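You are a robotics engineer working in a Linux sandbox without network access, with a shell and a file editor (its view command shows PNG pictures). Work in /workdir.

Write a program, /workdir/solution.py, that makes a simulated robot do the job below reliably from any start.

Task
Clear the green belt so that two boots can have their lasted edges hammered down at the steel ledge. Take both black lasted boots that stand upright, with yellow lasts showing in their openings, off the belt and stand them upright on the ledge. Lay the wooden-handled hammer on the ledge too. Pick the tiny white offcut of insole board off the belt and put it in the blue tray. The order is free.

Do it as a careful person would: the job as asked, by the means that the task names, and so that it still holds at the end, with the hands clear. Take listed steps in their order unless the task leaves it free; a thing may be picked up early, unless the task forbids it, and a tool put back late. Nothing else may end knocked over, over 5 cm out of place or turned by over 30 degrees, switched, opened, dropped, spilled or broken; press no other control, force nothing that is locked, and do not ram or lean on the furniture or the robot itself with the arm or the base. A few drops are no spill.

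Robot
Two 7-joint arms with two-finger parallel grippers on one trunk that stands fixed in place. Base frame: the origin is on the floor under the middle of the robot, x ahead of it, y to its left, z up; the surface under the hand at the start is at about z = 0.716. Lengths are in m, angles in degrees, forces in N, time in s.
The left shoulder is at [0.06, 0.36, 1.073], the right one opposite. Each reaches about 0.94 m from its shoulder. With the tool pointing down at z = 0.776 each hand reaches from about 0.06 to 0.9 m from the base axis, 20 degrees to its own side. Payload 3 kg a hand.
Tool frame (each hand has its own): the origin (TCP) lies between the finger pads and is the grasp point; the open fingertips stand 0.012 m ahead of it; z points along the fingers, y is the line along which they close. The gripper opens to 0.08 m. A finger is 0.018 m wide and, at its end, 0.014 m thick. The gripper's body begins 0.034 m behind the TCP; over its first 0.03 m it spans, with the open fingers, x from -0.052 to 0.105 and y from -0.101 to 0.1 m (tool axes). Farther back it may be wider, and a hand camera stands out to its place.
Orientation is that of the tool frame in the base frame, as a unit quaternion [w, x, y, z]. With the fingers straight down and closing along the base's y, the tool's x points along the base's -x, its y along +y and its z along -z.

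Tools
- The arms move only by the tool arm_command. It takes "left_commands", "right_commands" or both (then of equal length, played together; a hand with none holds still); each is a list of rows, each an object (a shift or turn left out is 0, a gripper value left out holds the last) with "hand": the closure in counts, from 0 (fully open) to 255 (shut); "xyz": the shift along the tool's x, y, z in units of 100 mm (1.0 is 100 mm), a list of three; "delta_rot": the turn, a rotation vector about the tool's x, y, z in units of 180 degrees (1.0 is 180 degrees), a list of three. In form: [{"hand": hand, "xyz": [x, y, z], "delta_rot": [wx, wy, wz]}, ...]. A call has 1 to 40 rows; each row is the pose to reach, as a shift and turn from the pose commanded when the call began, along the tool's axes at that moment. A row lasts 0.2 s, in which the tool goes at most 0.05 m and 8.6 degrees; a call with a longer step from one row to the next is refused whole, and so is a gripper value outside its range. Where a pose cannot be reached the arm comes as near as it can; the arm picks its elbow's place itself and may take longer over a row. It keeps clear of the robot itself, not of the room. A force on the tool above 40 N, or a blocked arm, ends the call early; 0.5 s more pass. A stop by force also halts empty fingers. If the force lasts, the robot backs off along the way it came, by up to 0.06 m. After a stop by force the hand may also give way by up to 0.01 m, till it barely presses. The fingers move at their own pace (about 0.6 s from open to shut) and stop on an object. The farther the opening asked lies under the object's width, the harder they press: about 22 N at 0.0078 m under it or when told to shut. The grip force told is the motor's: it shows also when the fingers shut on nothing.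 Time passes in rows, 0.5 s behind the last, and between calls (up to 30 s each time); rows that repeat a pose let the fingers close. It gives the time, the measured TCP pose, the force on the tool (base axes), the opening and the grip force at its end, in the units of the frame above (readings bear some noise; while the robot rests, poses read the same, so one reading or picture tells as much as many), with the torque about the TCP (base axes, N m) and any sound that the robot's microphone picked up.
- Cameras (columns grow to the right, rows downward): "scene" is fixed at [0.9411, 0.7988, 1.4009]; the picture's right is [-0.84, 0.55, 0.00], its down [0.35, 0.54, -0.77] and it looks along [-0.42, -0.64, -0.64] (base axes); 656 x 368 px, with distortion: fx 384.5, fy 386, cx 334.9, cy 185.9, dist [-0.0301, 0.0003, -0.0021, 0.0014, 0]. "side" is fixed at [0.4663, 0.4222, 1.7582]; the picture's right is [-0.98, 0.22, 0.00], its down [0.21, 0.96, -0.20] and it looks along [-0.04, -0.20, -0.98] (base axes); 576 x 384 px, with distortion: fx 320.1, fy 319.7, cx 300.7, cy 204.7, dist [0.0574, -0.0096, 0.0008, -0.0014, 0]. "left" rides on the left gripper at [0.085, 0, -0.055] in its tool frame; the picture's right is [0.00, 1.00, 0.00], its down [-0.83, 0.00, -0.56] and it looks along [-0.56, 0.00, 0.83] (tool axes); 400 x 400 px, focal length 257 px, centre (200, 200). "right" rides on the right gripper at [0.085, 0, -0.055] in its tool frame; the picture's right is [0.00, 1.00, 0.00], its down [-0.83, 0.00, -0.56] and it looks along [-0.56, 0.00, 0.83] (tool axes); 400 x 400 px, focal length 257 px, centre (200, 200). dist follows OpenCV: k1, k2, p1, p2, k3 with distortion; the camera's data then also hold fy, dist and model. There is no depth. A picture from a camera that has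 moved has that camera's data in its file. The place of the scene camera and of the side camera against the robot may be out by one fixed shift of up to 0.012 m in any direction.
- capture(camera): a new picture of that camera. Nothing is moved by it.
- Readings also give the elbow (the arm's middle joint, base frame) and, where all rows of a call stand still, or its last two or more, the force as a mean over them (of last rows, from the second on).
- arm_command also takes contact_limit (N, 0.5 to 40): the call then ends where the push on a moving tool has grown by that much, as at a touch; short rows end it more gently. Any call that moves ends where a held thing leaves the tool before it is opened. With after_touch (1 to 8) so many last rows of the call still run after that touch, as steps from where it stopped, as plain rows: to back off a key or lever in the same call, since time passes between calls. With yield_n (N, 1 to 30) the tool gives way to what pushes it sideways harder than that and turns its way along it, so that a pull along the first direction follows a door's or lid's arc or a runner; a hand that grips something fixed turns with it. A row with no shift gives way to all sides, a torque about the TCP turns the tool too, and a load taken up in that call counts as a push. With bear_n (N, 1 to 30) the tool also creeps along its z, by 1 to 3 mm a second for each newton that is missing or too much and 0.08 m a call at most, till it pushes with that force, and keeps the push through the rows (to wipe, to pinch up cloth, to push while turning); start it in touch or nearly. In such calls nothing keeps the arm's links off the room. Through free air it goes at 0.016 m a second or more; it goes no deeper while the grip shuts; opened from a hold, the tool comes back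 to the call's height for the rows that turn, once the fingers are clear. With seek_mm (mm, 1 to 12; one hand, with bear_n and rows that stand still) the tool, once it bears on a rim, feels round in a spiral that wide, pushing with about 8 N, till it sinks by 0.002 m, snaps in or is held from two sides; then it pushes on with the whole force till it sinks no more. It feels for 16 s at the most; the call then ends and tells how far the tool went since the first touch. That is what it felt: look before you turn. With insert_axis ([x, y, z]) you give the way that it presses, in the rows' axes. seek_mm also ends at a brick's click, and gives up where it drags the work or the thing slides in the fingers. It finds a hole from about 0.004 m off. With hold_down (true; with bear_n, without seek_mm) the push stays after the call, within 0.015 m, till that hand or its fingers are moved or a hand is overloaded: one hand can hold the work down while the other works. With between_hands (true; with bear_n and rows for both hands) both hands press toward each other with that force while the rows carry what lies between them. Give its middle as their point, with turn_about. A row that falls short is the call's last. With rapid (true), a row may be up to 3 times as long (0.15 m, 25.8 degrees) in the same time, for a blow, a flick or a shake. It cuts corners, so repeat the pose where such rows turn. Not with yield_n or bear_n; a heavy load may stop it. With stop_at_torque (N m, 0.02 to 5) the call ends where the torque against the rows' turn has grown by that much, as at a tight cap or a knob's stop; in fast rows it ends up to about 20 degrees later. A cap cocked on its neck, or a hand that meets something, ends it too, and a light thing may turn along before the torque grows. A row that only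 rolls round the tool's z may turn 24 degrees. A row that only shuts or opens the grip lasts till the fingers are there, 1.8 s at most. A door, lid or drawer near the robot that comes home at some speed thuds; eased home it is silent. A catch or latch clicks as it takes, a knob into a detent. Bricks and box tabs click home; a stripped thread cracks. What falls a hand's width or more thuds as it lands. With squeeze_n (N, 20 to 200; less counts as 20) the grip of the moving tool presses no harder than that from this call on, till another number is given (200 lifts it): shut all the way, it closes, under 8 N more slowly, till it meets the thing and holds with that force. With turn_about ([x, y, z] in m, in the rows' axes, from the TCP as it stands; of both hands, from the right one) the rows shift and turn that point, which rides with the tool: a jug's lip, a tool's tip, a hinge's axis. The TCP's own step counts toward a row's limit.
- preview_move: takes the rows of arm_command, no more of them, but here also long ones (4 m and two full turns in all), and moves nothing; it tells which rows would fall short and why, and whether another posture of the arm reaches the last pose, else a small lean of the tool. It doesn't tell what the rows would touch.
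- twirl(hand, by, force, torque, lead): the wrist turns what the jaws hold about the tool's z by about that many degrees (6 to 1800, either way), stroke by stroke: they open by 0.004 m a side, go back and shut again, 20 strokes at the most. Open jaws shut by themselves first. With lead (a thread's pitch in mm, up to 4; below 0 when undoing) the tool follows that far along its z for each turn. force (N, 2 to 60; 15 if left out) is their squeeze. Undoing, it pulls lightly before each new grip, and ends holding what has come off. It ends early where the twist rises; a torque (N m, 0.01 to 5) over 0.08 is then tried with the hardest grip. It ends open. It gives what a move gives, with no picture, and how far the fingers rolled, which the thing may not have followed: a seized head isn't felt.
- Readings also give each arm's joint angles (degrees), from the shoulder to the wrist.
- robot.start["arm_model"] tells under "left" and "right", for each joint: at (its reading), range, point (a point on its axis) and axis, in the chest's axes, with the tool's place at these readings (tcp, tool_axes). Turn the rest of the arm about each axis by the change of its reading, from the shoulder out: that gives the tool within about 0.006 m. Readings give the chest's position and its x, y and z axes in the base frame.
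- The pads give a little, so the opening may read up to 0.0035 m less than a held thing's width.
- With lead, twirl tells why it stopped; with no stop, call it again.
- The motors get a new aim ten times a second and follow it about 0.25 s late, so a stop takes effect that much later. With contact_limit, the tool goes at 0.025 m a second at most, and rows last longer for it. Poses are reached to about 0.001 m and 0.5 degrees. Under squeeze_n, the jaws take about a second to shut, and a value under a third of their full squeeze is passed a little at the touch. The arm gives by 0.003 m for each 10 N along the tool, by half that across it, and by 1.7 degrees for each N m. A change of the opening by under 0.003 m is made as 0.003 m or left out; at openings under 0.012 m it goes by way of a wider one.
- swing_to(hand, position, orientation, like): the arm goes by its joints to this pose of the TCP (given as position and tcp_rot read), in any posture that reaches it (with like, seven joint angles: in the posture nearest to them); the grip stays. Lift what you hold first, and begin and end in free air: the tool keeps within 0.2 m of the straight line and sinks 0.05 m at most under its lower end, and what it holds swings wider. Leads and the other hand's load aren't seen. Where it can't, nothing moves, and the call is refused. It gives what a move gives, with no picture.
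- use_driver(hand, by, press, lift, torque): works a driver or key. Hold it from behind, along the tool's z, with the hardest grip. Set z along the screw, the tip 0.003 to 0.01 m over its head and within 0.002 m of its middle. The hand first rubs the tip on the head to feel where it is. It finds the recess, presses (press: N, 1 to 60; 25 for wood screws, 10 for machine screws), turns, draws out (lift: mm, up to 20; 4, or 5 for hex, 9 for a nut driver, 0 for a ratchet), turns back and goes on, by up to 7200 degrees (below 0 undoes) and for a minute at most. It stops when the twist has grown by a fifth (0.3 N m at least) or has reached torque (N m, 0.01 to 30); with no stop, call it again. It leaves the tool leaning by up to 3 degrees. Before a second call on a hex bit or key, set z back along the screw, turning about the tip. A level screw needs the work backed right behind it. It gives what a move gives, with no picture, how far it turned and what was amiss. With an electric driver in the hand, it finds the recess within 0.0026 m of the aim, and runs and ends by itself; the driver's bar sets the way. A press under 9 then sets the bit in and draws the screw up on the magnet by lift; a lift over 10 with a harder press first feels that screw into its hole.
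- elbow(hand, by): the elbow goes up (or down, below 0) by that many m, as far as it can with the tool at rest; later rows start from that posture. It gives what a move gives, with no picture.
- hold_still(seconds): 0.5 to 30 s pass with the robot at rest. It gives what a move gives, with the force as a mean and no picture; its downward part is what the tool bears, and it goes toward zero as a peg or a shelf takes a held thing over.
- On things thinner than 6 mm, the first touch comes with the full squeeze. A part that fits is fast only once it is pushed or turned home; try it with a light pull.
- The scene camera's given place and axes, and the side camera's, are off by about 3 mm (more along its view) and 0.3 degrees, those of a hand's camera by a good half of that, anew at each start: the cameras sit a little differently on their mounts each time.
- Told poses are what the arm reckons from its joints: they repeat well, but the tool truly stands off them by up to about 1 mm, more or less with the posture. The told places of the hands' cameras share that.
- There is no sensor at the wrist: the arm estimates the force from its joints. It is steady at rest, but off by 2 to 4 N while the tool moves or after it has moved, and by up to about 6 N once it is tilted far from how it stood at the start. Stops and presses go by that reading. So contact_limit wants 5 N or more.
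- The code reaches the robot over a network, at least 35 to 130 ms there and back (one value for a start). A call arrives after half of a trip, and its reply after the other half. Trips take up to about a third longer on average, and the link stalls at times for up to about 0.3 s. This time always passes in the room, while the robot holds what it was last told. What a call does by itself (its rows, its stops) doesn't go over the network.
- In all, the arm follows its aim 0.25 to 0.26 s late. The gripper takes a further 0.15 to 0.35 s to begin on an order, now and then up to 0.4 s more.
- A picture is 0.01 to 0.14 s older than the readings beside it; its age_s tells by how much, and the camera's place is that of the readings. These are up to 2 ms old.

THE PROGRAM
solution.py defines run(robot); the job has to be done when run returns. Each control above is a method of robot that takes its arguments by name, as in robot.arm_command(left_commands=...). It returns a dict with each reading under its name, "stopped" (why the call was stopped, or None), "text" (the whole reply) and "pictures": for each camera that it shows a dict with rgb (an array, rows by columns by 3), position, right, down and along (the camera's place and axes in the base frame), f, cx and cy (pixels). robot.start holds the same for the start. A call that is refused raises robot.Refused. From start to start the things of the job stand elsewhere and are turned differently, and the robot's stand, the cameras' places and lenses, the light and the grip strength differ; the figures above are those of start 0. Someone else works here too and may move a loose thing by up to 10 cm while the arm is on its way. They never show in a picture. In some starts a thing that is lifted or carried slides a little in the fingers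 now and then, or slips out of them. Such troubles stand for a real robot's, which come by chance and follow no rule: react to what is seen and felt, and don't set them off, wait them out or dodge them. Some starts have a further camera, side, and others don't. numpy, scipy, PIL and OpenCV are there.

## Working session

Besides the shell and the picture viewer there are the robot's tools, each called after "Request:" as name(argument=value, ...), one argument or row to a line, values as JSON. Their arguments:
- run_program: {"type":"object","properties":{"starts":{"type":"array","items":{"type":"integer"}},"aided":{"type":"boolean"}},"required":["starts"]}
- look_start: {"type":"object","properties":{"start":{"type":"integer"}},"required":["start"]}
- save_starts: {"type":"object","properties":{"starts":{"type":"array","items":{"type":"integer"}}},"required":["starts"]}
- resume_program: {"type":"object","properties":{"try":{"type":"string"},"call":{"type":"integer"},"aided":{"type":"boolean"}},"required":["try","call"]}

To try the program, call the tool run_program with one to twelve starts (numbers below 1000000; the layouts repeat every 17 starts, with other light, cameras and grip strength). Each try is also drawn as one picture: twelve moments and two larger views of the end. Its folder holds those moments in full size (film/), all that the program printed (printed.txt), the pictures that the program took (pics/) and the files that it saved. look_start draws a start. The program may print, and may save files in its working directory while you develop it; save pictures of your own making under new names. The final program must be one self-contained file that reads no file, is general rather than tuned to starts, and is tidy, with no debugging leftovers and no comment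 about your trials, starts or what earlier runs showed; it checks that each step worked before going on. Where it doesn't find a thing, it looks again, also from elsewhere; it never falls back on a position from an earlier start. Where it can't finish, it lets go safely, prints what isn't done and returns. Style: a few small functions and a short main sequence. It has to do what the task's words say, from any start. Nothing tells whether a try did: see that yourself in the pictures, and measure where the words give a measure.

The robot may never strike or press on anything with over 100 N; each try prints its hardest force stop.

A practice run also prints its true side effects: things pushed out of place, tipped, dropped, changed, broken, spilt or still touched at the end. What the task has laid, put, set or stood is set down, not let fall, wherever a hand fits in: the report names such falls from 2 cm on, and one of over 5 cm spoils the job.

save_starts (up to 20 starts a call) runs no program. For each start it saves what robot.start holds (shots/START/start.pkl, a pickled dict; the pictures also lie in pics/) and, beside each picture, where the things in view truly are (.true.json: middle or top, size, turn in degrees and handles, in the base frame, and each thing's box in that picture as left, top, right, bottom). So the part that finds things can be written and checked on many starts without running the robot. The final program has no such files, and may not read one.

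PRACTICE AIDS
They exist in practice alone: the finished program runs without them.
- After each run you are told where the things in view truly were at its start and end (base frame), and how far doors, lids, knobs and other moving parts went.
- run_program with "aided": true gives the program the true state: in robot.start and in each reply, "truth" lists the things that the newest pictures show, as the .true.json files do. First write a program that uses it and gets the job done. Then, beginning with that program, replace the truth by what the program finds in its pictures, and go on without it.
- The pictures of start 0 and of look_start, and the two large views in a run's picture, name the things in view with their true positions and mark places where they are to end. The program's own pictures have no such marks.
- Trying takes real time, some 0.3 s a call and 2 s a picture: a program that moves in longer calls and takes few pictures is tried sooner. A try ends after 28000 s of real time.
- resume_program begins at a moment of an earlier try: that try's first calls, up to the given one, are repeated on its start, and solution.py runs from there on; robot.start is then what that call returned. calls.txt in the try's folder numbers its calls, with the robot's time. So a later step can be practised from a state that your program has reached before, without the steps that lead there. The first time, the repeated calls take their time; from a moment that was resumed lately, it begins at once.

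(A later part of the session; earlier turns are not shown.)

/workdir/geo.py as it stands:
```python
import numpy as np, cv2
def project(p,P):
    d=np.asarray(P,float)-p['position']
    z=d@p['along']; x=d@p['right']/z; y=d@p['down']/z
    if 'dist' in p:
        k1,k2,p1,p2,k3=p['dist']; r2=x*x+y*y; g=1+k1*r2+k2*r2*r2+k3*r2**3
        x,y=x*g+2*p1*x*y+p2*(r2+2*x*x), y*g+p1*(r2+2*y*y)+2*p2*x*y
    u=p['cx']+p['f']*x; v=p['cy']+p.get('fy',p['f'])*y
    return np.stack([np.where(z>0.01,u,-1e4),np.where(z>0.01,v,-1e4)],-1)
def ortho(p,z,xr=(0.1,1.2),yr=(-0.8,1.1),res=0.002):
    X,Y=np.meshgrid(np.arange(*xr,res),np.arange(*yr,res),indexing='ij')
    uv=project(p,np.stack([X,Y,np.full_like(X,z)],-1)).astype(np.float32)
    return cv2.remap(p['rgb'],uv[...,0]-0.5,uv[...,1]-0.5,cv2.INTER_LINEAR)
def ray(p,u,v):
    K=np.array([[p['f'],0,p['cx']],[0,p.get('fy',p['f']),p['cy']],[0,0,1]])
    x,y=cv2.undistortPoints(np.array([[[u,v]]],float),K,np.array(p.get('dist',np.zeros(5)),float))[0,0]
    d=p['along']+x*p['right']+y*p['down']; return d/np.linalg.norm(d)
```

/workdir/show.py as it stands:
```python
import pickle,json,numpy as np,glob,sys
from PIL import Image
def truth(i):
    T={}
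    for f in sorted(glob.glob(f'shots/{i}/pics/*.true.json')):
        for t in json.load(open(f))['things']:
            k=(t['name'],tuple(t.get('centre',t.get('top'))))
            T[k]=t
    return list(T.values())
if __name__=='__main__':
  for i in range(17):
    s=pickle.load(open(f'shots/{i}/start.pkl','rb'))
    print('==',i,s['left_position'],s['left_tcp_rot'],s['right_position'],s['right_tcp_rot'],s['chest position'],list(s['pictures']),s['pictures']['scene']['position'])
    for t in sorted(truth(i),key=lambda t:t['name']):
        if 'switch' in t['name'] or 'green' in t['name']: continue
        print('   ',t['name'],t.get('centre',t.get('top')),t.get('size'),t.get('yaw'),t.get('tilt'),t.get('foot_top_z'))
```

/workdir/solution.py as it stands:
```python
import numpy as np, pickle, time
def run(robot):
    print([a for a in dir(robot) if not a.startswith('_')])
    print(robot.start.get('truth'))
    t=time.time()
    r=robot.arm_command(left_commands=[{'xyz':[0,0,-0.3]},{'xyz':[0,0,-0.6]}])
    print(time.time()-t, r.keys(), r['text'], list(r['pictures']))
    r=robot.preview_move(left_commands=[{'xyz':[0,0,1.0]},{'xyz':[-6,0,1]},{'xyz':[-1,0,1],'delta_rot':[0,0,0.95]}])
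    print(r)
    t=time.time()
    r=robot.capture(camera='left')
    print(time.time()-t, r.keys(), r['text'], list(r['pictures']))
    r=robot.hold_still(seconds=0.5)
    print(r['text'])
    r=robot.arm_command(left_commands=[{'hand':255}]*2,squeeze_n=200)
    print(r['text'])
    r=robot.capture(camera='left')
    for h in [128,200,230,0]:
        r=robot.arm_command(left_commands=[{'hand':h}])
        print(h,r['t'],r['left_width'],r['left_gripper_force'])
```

```bash
cd /workdir; ls -R runs/002_start0 | head -40; cat runs/002_start0/calls.txt; python3 - <<'E'
import re
t=open('runs/002_start0/printed.txt').read()
for l in t.split('\n')[:30]:
    if l.startswith(('left_','right_','chest')): continue
    print(l[:900])
E
python3 -c "
import pickle,numpy as np
from geo import *
def line(i,u,v):
    s=pickle.load(open(f'shots/{i}/start.pkl','rb'));p=s['pictures']['scene']
    from show import truth
    L=[t for t in truth(i) if t['name']=='steel ledge'][0]['top']
    o=p['position'][:2]-np.array(L[:2])+[0.357,0.15]; d=ray(p,u,v)[:2]; return o,d/np.linalg.norm(d)
def inter(ls):
    A=[[d[1],-d[0]] for o,d in ls]; b=[o[0]*d[1]-o[1]*d[0] for o,d in ls]
    x=np.linalg.lstsq(np.array(A),np.array(b),rcond=None)[0]; return x,np.array(A)@x-b
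print('square',inter([line(10,380+120/2,300/2),line(13,190+(432-320)/2,200/2),line(0,496+(862-640)/2,350/2),line(8,496+(1210-960)/2,520/2)]))
print('thin',inter([line(10,380+152/2,270/2),line(13,190+(466-320)/2,200/2),line(0,496+(872-640)/2,360/2),line(8,496+(1180-960)/2,520/2)]))
"
```

```text
runs/002_start0:
calls.txt
film
film.png
pics
printed.txt
solution.py

runs/002_start0/film:
00_0s.png
01_0s.png
02_0s.png
03_6s.png
04_6s.png
05_6s.png
06_6s.png
07_6s.png
08_6s.png
09_10s.png
10_10s.png
11_10s.png

runs/002_start0/pics:
000_left.json
000_left.png
000_right.json
000_right.png
000_scene.json
000_scene.png
000_side.json
000_side.png
003_left.json
003_left.png
006_left.json
006_left.png
1 1.0 s arm_command
2 1.1 s preview_move
3 1.3 s capture
4 2.5 s hold_still
5 4.5 s arm_command
6 4.6 s capture
7 5.9 s arm_command
8 7.1 s arm_command
9 8.4 s arm_command
10 10.0 s arm_command
['Refused', 'start']
[{'name': 'insole offcut', 'centre': [0.769, 0.194, 0.717], 'size': [0.036, 0.01, 0.003], 'yaw': -152.0, 'tilt': 0, 'foot_top_z': [0.716, 0.719]}, {'name': 'scrap tray', 'centre': [0.415, 0.109, 0.737], 'size': [0.17, 0.12, 0.035], 'yaw': 90.0, 'tilt': 0, 'foot_top_z': [0.72, 0.755]}, {'name': 'shoe hammer', 'centre': [0.717, -0.022, 0.729], 'size': [0.223, 0.118, 0.034], 'yaw': 105.0, 'tilt': 3, 'foot_top_z': [0.708, 0.751]}, {'name': 'steel ledge', 'top': [0.407, 0.15, 0.72], 'size': [0.2, 1.7], 'yaw': 0.0}, {'name': 'lasted boot', 'centre': [0.613, 0.288, 0.779], 'size': [0.226, 0.083, 0.126], 'yaw': 162.0, 'tilt': 0, 'foot_top_z': [0.716, 0.843]}, {'name': 'lasted boot', 'centre': [0.578, 0.507, 0.779], 'size': [0.226, 0.083, 0.126], 'yaw': 101.0, 'tilt': 0, 'foot_top_z': [0.716, 0.842]}, {'name': 'line lamp switch', 'centre': [0.117, 0.536, 1.2], 'handles': [[0.117,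 0.53, 1.202]], '
0.7872998714447021 dict_keys(['stopped', 'text', 't', 'left_position', 'left_tcp_rot', 'left_force', 'left_ft_torque', 'left_width', 'left_gripper_force', 'left_joint angles', 'left_elbow', 'right_position', 'right_tcp_rot', 'right_force', 'right_ft_torque', 'right_width', 'right_gripper_force', 'right_joint angles', 'right_elbow', "left joints allow a turn about the tool's z of", 'chest position', 'chest axes', 'truth', 'pictures']) t: 1.0
left joints allow a turn about the tool's z of: [250.0, -140.0]
{'stopped': None, 'text': 'left hand would fall short: row 2, 3 (row 2: the arm is stretched; short by 0.227 m and 0.0 degrees; another posture of the arm reaches the last pose)', 'left hand would fall short': 'row 2, 3 (row 2: the arm is stretched; short by 0.227 m and 0.0 degrees; another posture of the arm reaches the last pose)', 'truth': [{'name': 'insole offcut', 'centre': [0.769, 0.194, 0.717], 'size': [0.036, 0.01, 0.003], 'yaw': -152.0, 'tilt': 0, 'foot_top_z': [0.716, 0.719]}, {'name': 'scrap tray', 'centre': [0.415, 0.109, 0.737], 'size': [0.17, 0.12, 0.035], 'yaw': 90.0, 'tilt': 0, 'foot_top_z': [0.72, 0.755]}, {'name': 'shoe hammer', 'centre': [0.717, -0.022, 0.729], 'size': [0.223, 0.118, 0.034], 'yaw': 105.0, 'tilt': 3, 'foot_top_z': [0.708, 0.751]}, {'name': 'steel ledge', 'top': [0.407, 0.15, 0.72], 'size': [0.2, 1.7], 'yaw': 0.0}, {'name': 'lasted boot', 'centre': [0.61
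0.5104773044586182 dict_keys(['stopped', 'text', 'taken', 'truth', 'pictures']) taken ['left']
t: 2.5
square (array([0.05958702, 0.5962577 ]), array([-0.01327604,  0.00769085,  0.01275069, -0.00370241]))
thin (array([0.11328585, 0.61408813]), array([-0.01231394,  0.00899638,  0.00473735,  0.00369228]))
```

```bash
cd /workdir; cat > base.py <<'E'
import numpy as np, pickle
from scipy.spatial.transform import Rotation as Rot
DOWN=Rot.from_matrix(np.diag([-1.,1,-1]))
def ori(yaw,tilt=0,roll=0): return Rot.from_euler('z',yaw,degrees=True)*DOWN*Rot.from_euler('yx',[tilt,roll],degrees=True)
class Arm:
    def __init__(s,robot,name):
        s.robot=robot; s.name=name; s.r=robot.start
    @property
    def p(s): return np.array(s.r[s.name+'_position'])
    @property
    def R(s):
        w,x,y,z=s.r[s.name+'_tcp_rot']; return Rot.from_quat([x,y,z,w])
    def rows(s,poses,hand=None):
        p,R=s.p,s.R
        out=[{'xyz':list(R.inv().apply(q-p)*10),'delta_rot':list((R.inv()*Q).as_rotvec()/np.pi)} for q,Q in poses]
        if hand is not None:
            for o in out:o['hand']=hand
        return out
    def go(s,p,R=None,step=0.04,turn=8,hand=None,**kw):
        R=s.R if R is None else R
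        p=np.array(p,float)
        d=(s.R.inv()*R).as_rotvec()
        n=max(1,int(np.ceil(max(np.linalg.norm(p-s.p)/step,np.degrees(np.linalg.norm(d))/turn))))
        poses=[(s.p+(p-s.p)*k/n,s.R*Rot.from_rotvec(d*k/n)) for k in range(1,n+1)]
        for i in range(0,n,40):
            s.r=s.robot.arm_command(**{s.name+'_commands':s.rows(poses[i:i+40],hand)},**kw)
            if s.r['stopped']: print('STOP',s.r['stopped']); return False
        e=np.linalg.norm(s.p-p)
        if e>0.004: print('short',e)
        return True
    def grip(s,h,**kw):
        s.r=s.robot.arm_command(**{s.name+'_commands':[{'hand':h}]},**kw)
    def info(s,tag=''):
        r=s.r;n=s.name
        print(tag,r['t'],r[n+'_position'],'F',r.get(n+'_mean force',r[n+'_force']),'T',r[n+'_ft_torque'],'w',r[n+'_width'],r[n+'_gripper_force'],'q',r[n+'_joint angles'],'el',r[n+'_elbow'])
    def still(s,t=0.5): s.r=s.robot.hold_still(seconds=t)
    def look(s):
        r=s.robot.capture(camera=s.name); s.truth=r.get('truth'); return r['pictures'][s.name]
    def aim(s,target,dist,yaw,tilt,roll=0):
        R=ori(yaw,tilt,roll); d=R.apply([-0.562,0,0.827]); cam=np.array(target)-d*dist
        return s.go(cam-R.apply([0.085,0,-0.055]),R)
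E
cat base.py > solution.py; cat >> solution.py <<'E'
def run(robot):
    L=Arm(robot,'left');Rr=Arm(robot,'right')
    Rr.go([0.45,-0.35,1.05])
    b=[t for t in robot.start['truth'] if t['name']=='lasted boot']
    b=sorted(b,key=lambda t:t['centre'][1])
    views=[]
    for k,B in enumerate(b):
        c=np.array(B['centre'])
        for yaw,tilt in [(0,34),(0,10),(0,-15),(0,-35),(-45,-15),(-90,-25),(-90,0),(-90,34),(-135,10),(-170,34),(-170,5),(-170,-15),(-90,34),(0,34),(45,-10),(80,-25),(80,10),(0,0)]:
            L.aim(c+[0,0,0],0.29 if tilt>-20 else 0.32,yaw,tilt); L.info(f'{k} {yaw} {tilt}')
            views.append((k,L.look(),L.truth))
    pickle.dump(views,open('views.pkl','wb'))
E
```

```text
(no output)
```

Request:
run_program(
  starts=[8],
  aided=true,
)

```text
start 8: the program ran to its end; ended at 79 s after 73 calls; force stops 0; side effects: none; picture: runs/003_start8/film.png
truly, at the start (base frame, m): insole offcut middle [0.788, 0.034, 0.717], turned -44.0 degrees; scrap tray middle [0.399, 0.255, 0.739], turned -170.0 degrees; shoe hammer middle [0.626, -0.054, 0.729], turned 54.0 degrees; steel ledge top [0.407, 0.15, 0.72], turned 0.0 degrees; lasted boot middle [0.63, 0.18, 0.779], turned 23.0 degrees; lasted boot middle [0.628, 0.466, 0.779], turned 81.0 degrees; lasting pincers middle [0.354, -0.086, 0.728], turned -97.0 degrees; green pincer handle middle [0.33, -0.076, 0.728], turned to 12.9 degrees (shut 0.0, open 32.0); flask cap middle [0.252, 0.522, 0.636], turned 0.0 degrees; outer heel margin of the first open boot middle [0.346, -0.33, 0.79], turned to 72.0 degrees (shut 0.0, open 125.0)
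truly, at the end (base frame, m): insole offcut middle [0.788, 0.034, 0.717], turned -44.0 degrees; scrap tray middle [0.399, 0.255, 0.739], turned -170.0 degrees; shoe hammer middle [0.626, -0.054, 0.729], turned 54.0 degrees; steel ledge top [0.407, 0.15, 0.72], turned 0.0 degrees; lasted boot middle [0.63, 0.18, 0.779], turned 23.0 degrees; lasted boot middle [0.628, 0.466, 0.779], turned 81.0 degrees; outer ball margin of the first open boot middle [0.347, -0.403, 0.799], turned to 72.0 degrees (shut 0.0, open 125.0); outer heel margin of the first open boot middle [0.346, -0.33, 0.79], turned to 72.0 degrees (shut 0.0, open 125.0); half-lasted boot middle [0.43, -0.381, 0.755], turned -89.0 degrees; lasting pincers middle [0.354, -0.086, 0.728], turned -97.0 degrees; green pincer handle middle [0.33, -0.076, 0.728], turned to 12.9 degrees (shut 0.0, open 32.0); flask cap middle [0.252, 0.522, 0.636], turned 0.0 degrees
truly, parts that move: green pincer handle turns from 0 (shut) to 32 (open) degrees: 12.9 at the start, 12.9 to 12.9 on the way, 12.9 at the end; outer heel margin of the first open boot turns from 0 (shut) to 125 (open) degrees: 72 at the start, 72 to 72 on the way, 72 at the end; outer ball margin of the first open boot turns from 0 (shut) to 125 (open) degrees: 72 at the start, 72 to 72 on the way, 72 at the end
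 [0.7, 0.5, 0.8] T [-0.2, 0.19, 0.07] w 0.08 0.0 q [52.3, -16.8, -74.0, 172.6, 4.9, -18.7, -32.7] el [0.08, 0.4639, 1.3821]
STOP stopped in row 2 (left hand): the arm was blocked (forearm on something outside); the commanded pose is now the measured one
1 -90 -25 50.9 [0.4443, 0.4713, 0.9073] F [1.4, 0.3, 1.0] T [-0.29, 0.21, 0.1] w 0.08 0.2 q [53.1, -16.8, -75.0, 172.4, 4.6, -18.8, -32.8] el [0.081, 0.4639, 1.382]
STOP stopped in row 2 (left hand): the arm was blocked; the commanded pose is now the measured one
1 -90 0 51.8 [0.4454, 0.4719, 0.9067] F [1.5, 0.9, 0.9] T [-0.23, 0.17, 0.05] w 0.08 0.0 q [52.3, -16.7, -74.2, 172.4, 4.6, -18.3, -33.0] el [0.081, 0.4631, 1.382]
1 -90 34 55.3 [0.6281, 0.4276, 0.9756] F [-0.2, 1.4, 0.6] T [-0.2, -0.12, -0.01] w 0.08 0.1 q [21.0, 13.2, -20.4, 119.6, -36.6, 55.0, -65.9] el [0.2079, 0.334, 1.3629]
1 -135 10 57.4 [0.6588, 0.4974, 0.9754] F [0.0, 0.2, 1.3] T [-0.1, -0.01, 0.05] w 0.08 0.1 q [-0.3, 13.9, -12.1, 118.3, -4.3, 39.3, -143.9] el [0.2141, 0.378, 1.3599]
1 -170 34 59.4 [0.5905, 0.4592, 0.975] F [-0.1, -0.4, 0.5] T [-0.06, -0.01, 0.09] w 0.08 0.0 q [-3.4, 0.7, -6.2, 148.9, 4.8, -3.5, -184.0] el [0.1452, 0.374, 1.3878]
1 -170 5 61.6 [0.6892, 0.4762, 0.9702] F [0.8, -1.1, 0.1] T [-0.05, -0.12, 0.1] w 0.08 0.0 q [-4.7, 19.5, -6.1, 109.1, 2.7, 46.7, -182.2] el [0.241, 0.384, 1.3429]
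1 -170 -15 63.7 [0.7484, 0.4871, 0.9381] F [0.4, 0.5, -0.8] T [-0.22, 0.07, 0.07] w 0.08 0.0 q [-7.2, 45.4, -4.9, 67.9, 3.1, 81.7, -182.1] el [0.3401, 0.4021, 1.2359]
1 -90 34 67.6 [0.629, 0.428, 0.9752] F [0.4, -0.2, 3.1] T [-0.26, -0.03, 0.11] w 0.08 0.1 q [29.4, 14.1, -29.3, 119.9, -34.2, 53.6, -66.9] el [0.2079, 0.323, 1.3619]
1 0 34 70.7 [0.6665, 0.4654, 0.976] F [0.2, -1.6, 0.4] T [-0.09, -0.09, 0.09] w 0.08 0.0 q [13.3, 45.2, -32.6, 70.2, 12.6, 103.3, -18.6] el [0.3359, 0.34, 1.2473]
1 45 -10 73.0 [0.5505, 0.3883, 0.9482] F [0.0, 1.1, 1.1] T [-0.15, 0.01, 0.11] w 0.08 0.1 q [45.5, -2.1, -48.1, 142.6, -15.2, 32.3, 54.8] el [0.1339, 0.3719, 1.3912]
1 80 -25 74.7 [0.598, 0.2954, 0.9278] F [0.4, 1.8, 2.2] T [-0.42, -0.06, 0.03] w 0.08 0.1 q [56.8, 16.7, -45.1, 127.4, -19.6, 43.9, 107.5] el [0.1891, 0.2689, 1.359]
1 80 10 76.4 [0.6204, 0.421, 0.9752] F [0.2, -0.7, -1.0] T [0.05, -0.04, 0.08] w 0.08 0.0 q [28.4, 13.8, -38.7, 118.3, 22.0, 56.5, 56.8] el [0.2059, 0.34, 1.3641]
1 0 0 79.3 [0.55, 0.466, 0.9634] F [-0.2, -0.1, 0.9] T [-0.07, -0.08, -0.04] w 0.08 0.0 q [23.6, 0.8, -35.8, 135.1, 0.4, 44.1, -12.2] el [0.1451, 0.3758, 1.3879]
```

```bash
cd /workdir; cut -c1-200 runs/003_start8/printed.txt | sed -n 18,32p; ls runs/003_start8 runs/003_start8/film; python3 -c "
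import pickle,numpy as np,cv2
from PIL import Image
V=pickle.load(open('runs/003_start8/views.pkl','rb'))
M=Image.new('RGB',(200*9,200*4))
for k,(b,p,t) in enumerate(V): M.paste(Image.fromarray(p['rgb']).crop((60,60,340,340)).resize((200,200)),(k%9*200,k//9*200))
M.save('v/o.png')
"
```

```text
0 0 0 41.6 [0.5511, 0.1801, 0.9636] F [0.7, 0.4, 0.2] T [-0.05, -0.03, 0.09] w 0.08 0.0 q [41.1, 4.3, -21.0, 130.7, 1.8, 45.3, 19.0] el [0.1551, 0.3158, 1.3821]
1 0 34 43.9 [0.6655, 0.4648, 0.9768] F [1.1, -1.6, 0.3] T [0.01, 0.04, -0.04] w 0.08 0.2 q [11.0, 43.8, -29.1, 70.8, 11.2, 102.8, -17.3] el [0.3332, 0.3478, 1.251]
1 0 10 45.4 [0.5837, 0.4675, 0.9737] F [-0.2, 0.7, 2.2] T [-0.24, -0.23, 0.13] w 0.08 0.1 q [21.8, 11.5, -33.9, 119.5, 4.5, 61.0, -14.6] el [0.1979, 0.3539, 1.369]
1 0 -15 46.9 [0.5052, 0.4662, 0.9372] F [0.5, -0.5, 1.5] T [-0.13, -0.07, 0.21] w 0.08 0.1 q [20.6, -8.0, -35.7, 154.3, -1.8, 17.7, -13.8] el [0.0979, 0.3969, 1.395]
STOP stopped in row 3 (left hand): the arm was blocked (forearm on something outside); the commanded pose is now the measured one
1 0 -35 48.9 [0.4407, 0.4683, 0.9063] F [0.6, -0.3, 1.1] T [-0.09, -0.01, 0.13] w 0.08 0.1 q [53.4, -16.6, -74.7, 173.5, 5.6, -20.8, -31.5] el [0.0829, 0.4631, 1.382]
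STOP stopped in row 2 (left hand): the arm was blocked (forearm on something outside); the commanded pose is now the measured one
1 -45 -15 49.9 [0.4444, 0.4709, 0.9074] F [0.7, 0.5, 0.8] T [-0.2, 0.19, 0.07] w 0.08 0.0 q [52.3, -16.8, -74.0, 172.6, 4.9, -18.7, -32.7] el [0.08, 0.4639, 1.3821]
STOP stopped in row 2 (left hand): the arm was blocked (forearm on something outside); the commanded pose is now the measured one
1 -90 -25 50.9 [0.4443, 0.4713, 0.9073] F [1.4, 0.3, 1.0] T [-0.29, 0.21, 0.1] w 0.08 0.2 q [53.1, -16.8, -75.0, 172.4, 4.6, -18.8, -32.8] el [0.081, 0.4639, 1.382]
STOP stopped in row 2 (left hand): the arm was blocked; the commanded pose is now the measured one
1 -90 0 51.8 [0.4454, 0.4719, 0.9067] F [1.5, 0.9, 0.9] T [-0.23, 0.17, 0.05] w 0.08 0.0 q [52.3, -16.7, -74.2, 172.4, 4.6, -18.3, -33.0] el [0.081, 0.4631, 1.382]
1 -90 34 55.3 [0.6281, 0.4276, 0.9756] F [-0.2, 1.4, 0.6] T [-0.2, -0.12, -0.01] w 0.08 0.1 q [21.0, 13.2, -20.4, 119.6, -36.6, 55.0, -65.9] el [0.2079, 0.334, 1.3629]
1 -135 10 57.4 [0.6588, 0.4974, 0.9754] F [0.0, 0.2, 1.3] T [-0.1, -0.01, 0.05] w 0.08 0.1 q [-0.3, 13.9, -12.1, 118.3, -4.3, 39.3, -143.9] el [0.2141, 0.378, 1.3599]
1 -170 34 59.4 [0.5905, 0.4592, 0.975] F [-0.1, -0.4, 0.5] T [-0.06, -0.01, 0.09] w 0.08 0.0 q [-3.4, 0.7, -6.2, 148.9, 4.8, -3.5, -184.0] el [0.1452, 0.374, 1.3878]
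runs/003_start8:
calls.txt
film
film.png
pics
printed.txt
solution.py
views.pkl

runs/003_start8/film:
00_0s.png
01_5s.png
02_16s.png
03_22s.png
04_30s.png
05_35s.png
06_47s.png
07_55s.png
08_62s.png
09_68s.png
10_79s.png
11_79s.png
```

View /workdir/v/o.png

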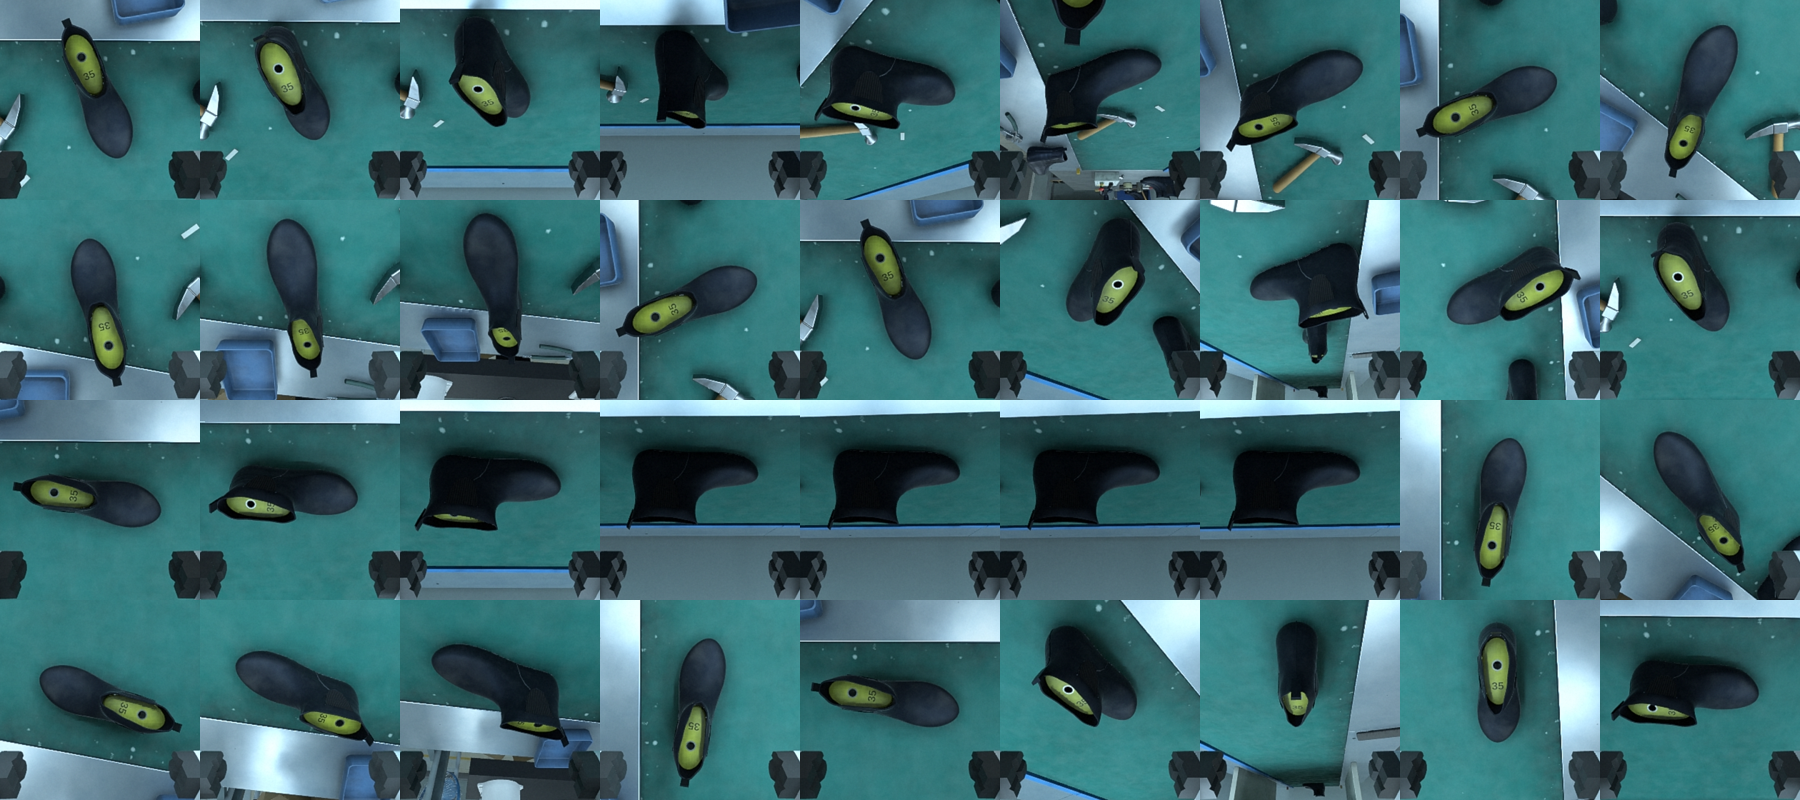

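View /workdir/runs/003_start8/film.png

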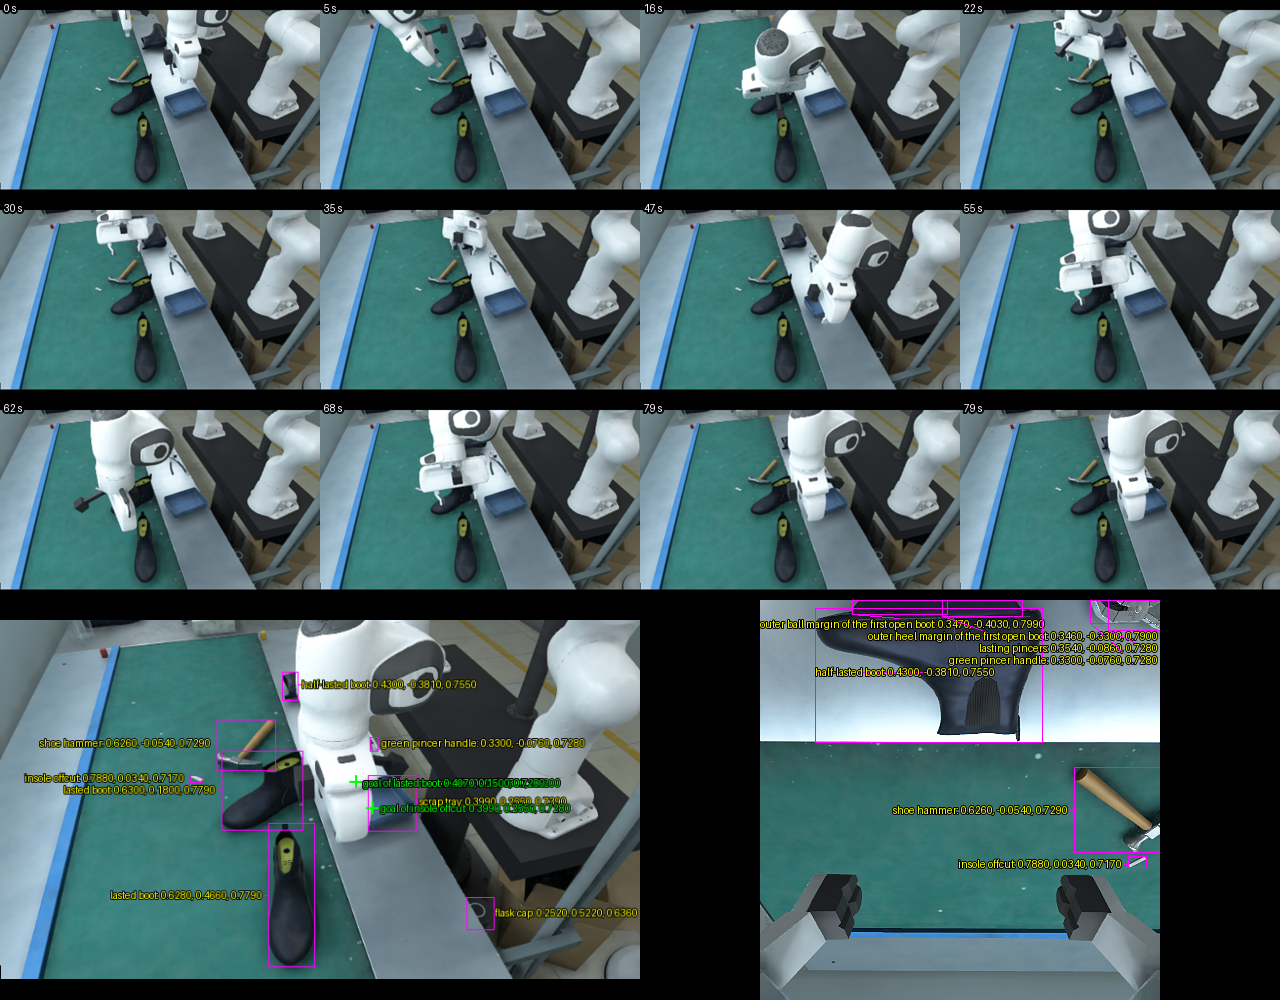

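```bash
cd /workdir; cp runs/003_start8/views.pkl views8.pkl; cat > carve.py <<'E'
import pickle,numpy as np,cv2
from geo import *
from PIL import Image
V=pickle.load(open('views8.pkl','rb'))
poses=[([0.63,0.18],23),([0.628,0.466],81)]
res=0.002
xs=np.arange(-0.13,0.13,res);ys=np.arange(-0.06,0.06,res);zs=np.arange(0.001,0.14,res)
G=np.stack(np.meshgrid(xs,ys,zs,indexing='ij'),-1)
outs=[];H=[]
for k,(c,yaw) in enumerate(poses):
    a=np.radians(yaw);R=np.array([[np.cos(a),-np.sin(a),0],[np.sin(a),np.cos(a),0],[0,0,1]])
    P=G@R.T+[c[0],c[1],0.716]
    miss=np.zeros(G.shape[:3],int)
    for b,p,t in V:
        if b!=k: continue
        im=cv2.GaussianBlur(p['rgb'].astype(np.float32),(0,0),0.6)
        r,g,bl=im[...,0],im[...,1],im[...,2]
        green=((g-r)>0.25*g+2)&(g>bl*0.98)&(g>22)
        steel=(np.minimum(g,bl)>105)&(bl>g*0.97)
        bg=(green|steel)
        bg[265:,:115]=0;bg[265:,285:]=0
        bg=cv2.morphologyEx(bg.astype(np.uint8),cv2.MORPH_OPEN,np.ones((7,7),np.uint8))
        uv=np.floor(project(p,P)).astype(int)
        ok=(uv>=0).all(-1)&(uv<400).all(-1)
        miss+=ok&(bg[uv[...,1].clip(0,399),uv[...,0].clip(0,399)]>0)
    h=miss<=1;H.append(h)
    top=(h*zs).max(2); side=h.sum(1)*res
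    A=cv2.applyColorMap((top/0.13*255).clip(0,255).astype(np.uint8).T[::-1],cv2.COLORMAP_JET)
    B=cv2.applyColorMap((side/0.09*255).clip(0,255).astype(np.uint8).T[::-1],cv2.COLORMAP_JET)
    outs.append(cv2.resize(np.vstack([A,B]),None,fx=4,fy=4,interpolation=0))
    print('boot',k)
    for z in [0.003,0.011,0.021,0.031,0.041,0.051,0.061,0.071,0.081,0.091,0.101,0.107,0.111,0.115,0.121]:
        s=h[:,:,np.argmin(abs(zs-z))]
        if not s.any(): continue
        print('z%3d x %4d %4d |'%(z*1e3,xs[s.any(1)].min()*1e3,xs[s.any(1)].max()*1e3),' '.join('%3d,%3d'%(ys[s[i]].min()*1e3,ys[s[i]].max()*1e3) if s[i].any() else '       ' for i in range(15,120,10)))
    print(xs[15:120:10].round(3))
cv2.imwrite('v/o.png',np.hstack(outs)); pickle.dump((xs,ys,zs,H),open('hull.pkl','wb'))
E
python3 carve.py
```

```text
boot 0
z  3 x -130  116 | -60, 50 -51, 58 -47, 58 -47, 58 -49, 58 -49, 58 -47, 54 -45, 58 -45, 54 -39, 46 -27, 34
z 11 x -130  114 | -60, 46 -51, 58 -49, 58 -45, 58 -47, 58 -47, 58 -47, 54 -47, 56 -43, 46 -39, 44 -27, 30
z 21 x -130  112 | -60, 34 -51, 58 -47, 58 -45, 58 -45, 58 -47, 58 -45, 52 -39, 46 -41, 44 -35, 34 -23, 18
z 31 x -122  102 | -57, 28 -49, 44 -45, 58 -45, 58 -41, 58 -41, 58 -39, 58 -33, 52 -31, 34 -23, 28  -9,  6
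z 41 x -115   88 | -45, 26 -43, 42 -43, 58 -43, 58 -35, 58 -37, 58 -27, 50 -23, 34 -17, 28  -9, 14        
z 51 x -113   72 | -19, 20 -31, 40 -39, 58 -39, 58 -33, 58 -33, 54 -13, 46  -9, 28  -1, 22                
z 61 x -109   58 | -19, 16 -29, 38 -35, 58 -35, 54 -33, 50 -29, 48   0, 44   6, 24                        
z 71 x -105   38 | -19, 12 -21, 34 -33, 34 -31, 44 -33, 42 -27, 44  14, 36                                
z 81 x -105   24 | -15, 10 -19, 32 -29, 58 -29, 36 -27, 38  -1, 32  28, 36                                
z 91 x -105    8 |  -9, 14 -19, 28 -21, 58 -25, 58 -25, 22   2, 28                                        
z101 x -107    4 |  -9, 14 -17, 24 -21, 58 -21, 26 -19, 26  -1, 16                                        
z107 x -105    2 |  -7, 14 -15, 22 -19, 26 -17, 22 -15, 24  -1, 12                                        
z111 x -107    0 |  -7, 12 -13, 20 -17, 54 -15, 20 -13, 22  -3, 10                                        
z115 x -107   -1 |  -3, 10 -11, 18 -17, 22 -11, 18  -7, 18                                                
z121 x -105   -9 |   0,  4  -9, 16 -11, 16  -5, 16   2, 14                                                
[-0.1  -0.08 -0.06 -0.04 -0.02  0.    0.02  0.04  0.06  0.08  0.1 ]
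boot 1
z  3 x -130  120 | -31, 36 -35, 28 -37, 30 -37, 30 -37, 30 -39, 34 -41, 58 -45, 48 -41, 52 -37, 42 -29, 32
z 11 x -130  118 | -31, 36 -35, 30 -37, 32 -37, 58 -37, 32 -37, 34 -41, 42 -43, 58 -41, 46 -35, 38 -27, 30
z 21 x -130  114 | -27, 32 -33, 30 -37, 30 -35, 32 -35, 32 -37, 36 -39, 42 -43, 42 -39, 40 -35, 34 -23, 22
z 31 x -130  108 | -25, 58 -33, 34 -35, 30 -35, 30 -35, 32 -37, 36 -37, 38 -39, 40 -35, 34 -27, 30 -13, 14
z 41 x -130   98 | -21, 58 -31, 56 -33, 28 -33, 30 -33, 30 -35, 34 -33, 36 -31, 34 -21, 28  -7, 24        
z 51 x -130   86 | -15, 58 -31, 58 -31, 28 -33, 28 -33, 30 -35, 32 -25, 54 -23, 28 -15, 22   2, 16        
z 61 x -130   62 | -15, 48 -25, 26 -29, 28 -29, 28 -31, 28 -33, 26 -17, 26 -13, 38   2,  4                
z 71 x -130   56 | -11, 50 -25, 24 -29, 26 -29, 28 -29, 28 -31, 22  -9, 22  -3, 28                        
z 81 x -130   42 | -13, 50 -23, 28 -29, 26 -29, 26 -29, 26 -27, 12  -1,  6  10, 10                        
z 91 x -130    0 | -13, 58 -19, 26 -27, 26 -27, 24 -27, 24 -17,-17                                        
z101 x -130    0 | -11, 58 -17, 22 -23, 22 -23, 24 -21, 24 -17, -9                                        
z107 x -130    0 |  -9, 58 -17, 56 -21, 20 -19, 16 -17, 14 -11, -9                                        
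z111 x -130    0 |  -7, 58 -17, 58 -17, 18 -15, 14 -15, 10  -9, -5                                        
z115 x -130   -1 |  -5, 58 -15, 58 -11, 16 -11, 10 -11,  6                                                
z121 x -130  -31 |  -3, 12  -3, 58  -1, 12   6,  6                                                        
[-0.1  -0.08 -0.06 -0.04 -0.02  0.    0.02  0.04  0.06  0.08  0.1 ]
```

View /workdir/v/o.png

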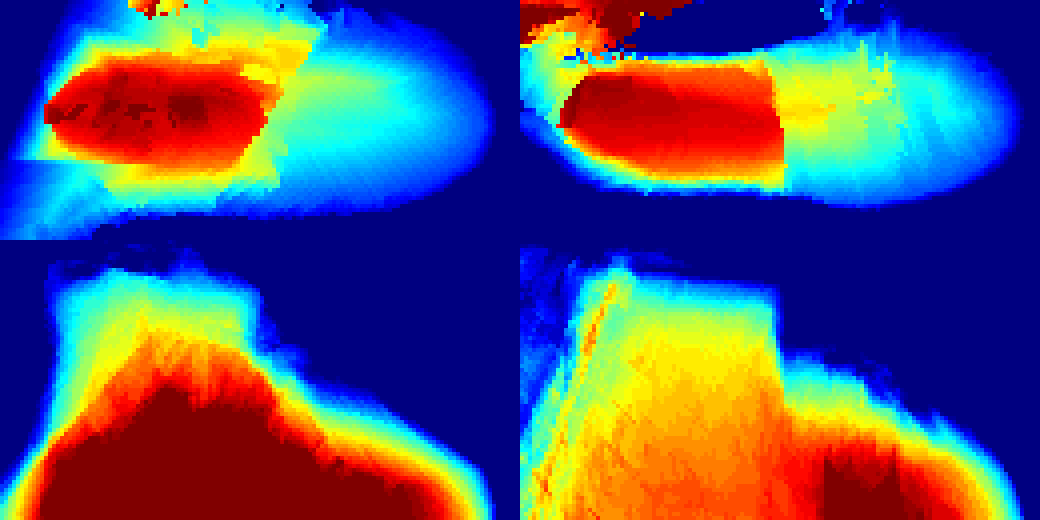

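```bash
cd /workdir; python3 -c "
import pickle,numpy as np,cv2
from PIL import Image
V=pickle.load(open('views8.pkl','rb'))
M=Image.new('RGB',(500*3,500))
for k,i in enumerate([21,34,26]):
    a=V[i][1]['rgb'].astype(float)/255
    M.paste(Image.fromarray((a**0.55*255).astype(np.uint8)).crop((80,80,330,330)).resize((500,500),Image.BICUBIC),(k*500,0))
M.save('v/o.png')
"
cat > colours.py <<'E'
import pickle,numpy as np,cv2,sys
from geo import *
from show import truth
def at(p,P):
    u,v=project(p,np.array(P))
    if not(3<u<397 and 3<v<262): return None
    return np.median(p['rgb'][int(v)-1:int(v)+2,int(u)-1:int(u)+2].reshape(-1,3),0).astype(int)
for i in map(int,sys.argv[1:]):
    s=pickle.load(open(f'shots/{i}/start.pkl','rb'));T=truth(i)
    for c in ['left','right']:
        p=s['pictures'][c];o={}
        for t in T:
            if 'yaw' not in t: continue
            a=np.radians(t['yaw']);d=np.array([np.cos(a),np.sin(a),0])
            if t['name']=='lasted boot': o.setdefault('toe',at(p,t['centre']+d*0.06+[0,0,-0.025])); o.setdefault('side',at(p,t['centre']-d*0.05+[0,0,-0.02]))
            if t['name']=='shoe hammer': o['wood']=at(p,t['centre']-d*0.03)
            if t['name']=='insole offcut': o['off']=at(p,t['centre'])
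            if t['name']=='scrap tray': o['tray']=at(p,t['centre'])
            if t['name']=='steel ledge': o['steel']=at(p,[t['top'][0]+0.1,p['position'][1],0.72])
        im=p['rgb'].reshape(-1,3).astype(float); g=im[(im[:,1]>1.4*im[:,0])&(im[:,1]>im[:,2]*0.9)&(im[:,1]>35)]
        print(i,c,'belt',np.median(g,0).astype(int),' '.join(f'{k}{v}' for k,v in o.items() if v is not None))
E
python3 colours.py $(seq 0 16)
```

```text
0 left belt [40 93 93] off[121 142  91] steel[160 200 224] toe[21 29 40] side[ 6  9 13]
0 right belt [39 88 88] off[138 159 165] wood[60 50 34] side[13 17 20]
1 left belt [ 56 113 108] off[199 220 219] steel[192 221 233] toe[46 54 62] side[ 9 13 13]
1 right belt [46 99 95] off[149 166 165] wood[95 80 55]
2 left belt [ 42  98 100] tray[ 62  92 133] steel[177 220 248] toe[27 39 52] side[ 7  9 12]
2 right belt [36 84 83] off[135 156 160] wood[115 101  73]
3 left belt [ 61 123 120] off[214 228 229] steel[170 189 205] toe[49 54 63] side[12 16 21]
3 right belt [ 65 133 129] off[214 232 233] wood[117  97  68] steel[213 236 251] toe[51 57 66]
4 left belt [41 87 88] tray[ 68  91 125] steel[251 255 255] side[13 14 18]
4 right belt [41 85 84] off[142 153 158] wood[105  87  65] steel[112 128 143]
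5 left belt [ 47 105 105] steel[140 165 184] toe[34 39 47] side[ 6 11 17]
5 right belt [36 83 82] off[134 152 157] wood[75 63 43] steel[110 130 145]
6 left belt [37 81 77] steel[154 178 191] side[4 6 8]
6 right belt [44 91 85] off[152 164 158] wood[95 75 48] steel[133 149 156] toe[31 37 41] side[16 18 17]
7 left belt [ 53 114 116] steel[167 194 220] toe[46 53 63] side[12 18 24]
7 right belt [ 44  98 102] off[145 166 178] wood[117 102  80]
8 left belt [ 48 117 119] tray[ 72 113 156] steel[221 248 255] toe[35 47 58] side[14 21 25]
8 right belt [ 63 131 127] off[213 235 235] wood[106  88  58] steel[151 173 187] toe[50 57 68] side[30 33 36]
9 left belt [42 86 82] steel[146 164 176] toe[3 1 2] side[92 98 51]
9 right belt [43 88 83] off[154 163 159] wood[129 103  70] toe[30 36 39]
10 left belt [30 73 74] off[ 75  98 102] tray[ 48  71 102] steel[186 219 231] toe[22 27 34] side[4 6 8]
10 right belt [35 81 84] off[126 146 156] wood[76 64 46] side[80 93 53]
11 left belt [45 94 92] steel[139 159 177] toe[41 45 52] side[ 7 11 15]
11 right belt [46 94 93] off[167 178 181] wood[135 109  78] toe[35 39 45]
12 left belt [37 84 82] off[126 148 149] tray[ 49  74 101] steel[209 219 220] toe[29 36 46] side[5 7 9]
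12 right belt [ 52 114 114] off[179 205 211] wood[140 122  88]
13 left belt [43 95 95] tray[ 62  90 127] steel[223 241 246] toe[32 39 50] side[ 4  7 11]
13 right belt [ 57 118 116] off[186 204 207] wood[90 76 55] steel[169 194 217] side[11 13 14]
14 left belt [44 90 84] steel[222 227 225] toe[47 51 57] side[ 8  9 10]
14 right belt [ 58 116 113] off[194 212 214] steel[192 217 236] toe[42 49 61]
15 left belt [42 93 91] off[138 156 161] tray[ 74 103 138] steel[234 251 252] toe[31 38 47] side[10 14 20]
15 right belt [37 82 79] off[122 137 138] steel[220 234 234] toe[24 29 37] side[ 8 12 16]
16 left belt [ 47 103  99] tray[ 84 118 155] steel[219 254 255] side[14 19 21]
16 right belt [40 90 87] off[142 162 163] tray[ 58  85 115] wood[73 77 62] steel[164 196 213] toe[28 35 41] side[10 16 20]
```

View /workdir/v/o.png

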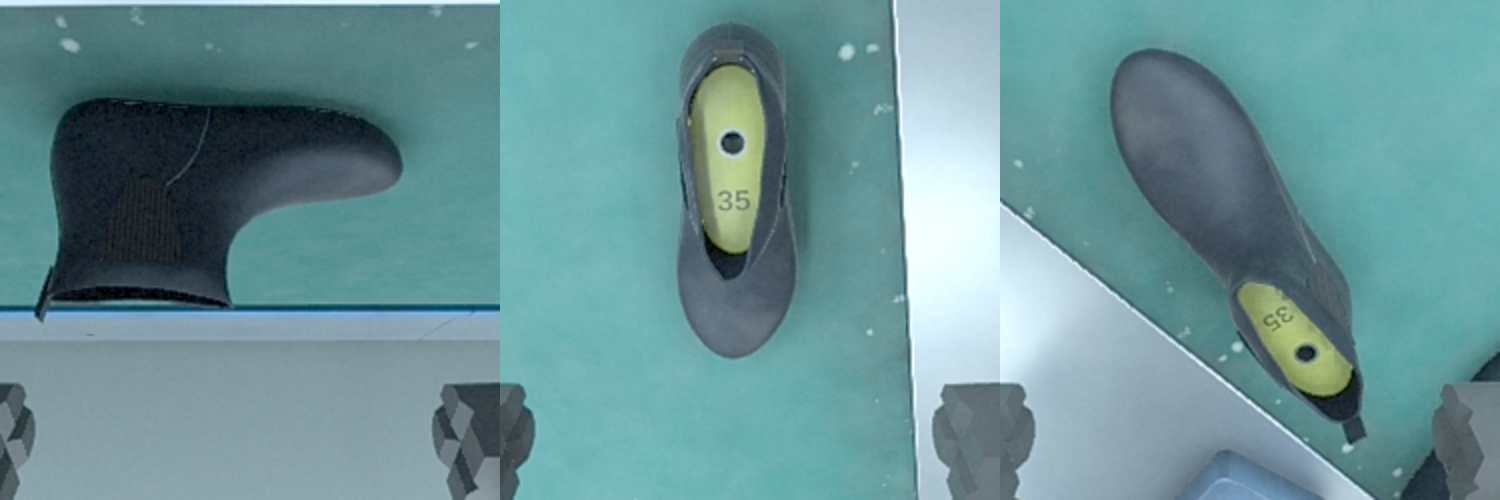

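```bash
cd /workdir; cat base.py > solution.py; cat >> solution.py <<'E'
def thing(r,name,near):
    c=[t for t in r['truth'] if t['name']==name]
    return min(c,key=lambda t:np.linalg.norm(np.array(t['centre'][:2])-near[:2])) if c else None
def st(t): return (t['centre'],t['yaw'],t['tilt'],t['foot_top_z']) if t else None
def run(robot):
    L=Arm(robot,'left');Rr=Arm(robot,'right')
    Rr.go([0.45,-0.35,1.05])
    c=np.array([0.63,0.18])
    for gx,gz in [(-0.045,0.092),(-0.03,0.092),(-0.02,0.092),(-0.012,0.09),(-0.03,0.082),(-0.02,0.082),(-0.01,0.082),(-0.0,0.078),(0.01,0.07)]:
        B=thing(robot.capture(camera='scene'),'lasted boot',c);c=np.array(B['centre'])
        a=np.radians(B['yaw']);d=np.array([np.cos(a),np.sin(a),0])
        g=c+d*gx;g[2]=0.716+gz
        R=ori(B['yaw']-180)
        print('=== grasp',gx,gz,st(B))
        L.go([g[0],g[1],0.9],R,hand=0)
        L.go(g,R,contact_limit=8); L.still(); L.info('down')
        L.grip(255); L.still(); L.info('shut'); print(st(thing(L.r,'lasted boot',c)))
        p=L.p
        L.go(p+[0,0,0.04],R,step=0.01); L.still(1); L.info('up'); print(st(thing(L.r,'lasted boot',c)))
        L.look()
        L.go(L.p+[0,0.06,0],R,step=0.03); L.go(L.p+[0,-0.06,0],R,step=0.03); L.still(3); print(st(thing(L.r,'lasted boot',c)))
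        L.go(p-[0,0,0.004],R,contact_limit=7); L.info('set')
        L.grip(0); L.go([p[0],p[1],0.9],R)
    t=thing(robot.capture(camera='scene'),'lasted boot',c);print(st(t))
E
```

```text
(no output)
```

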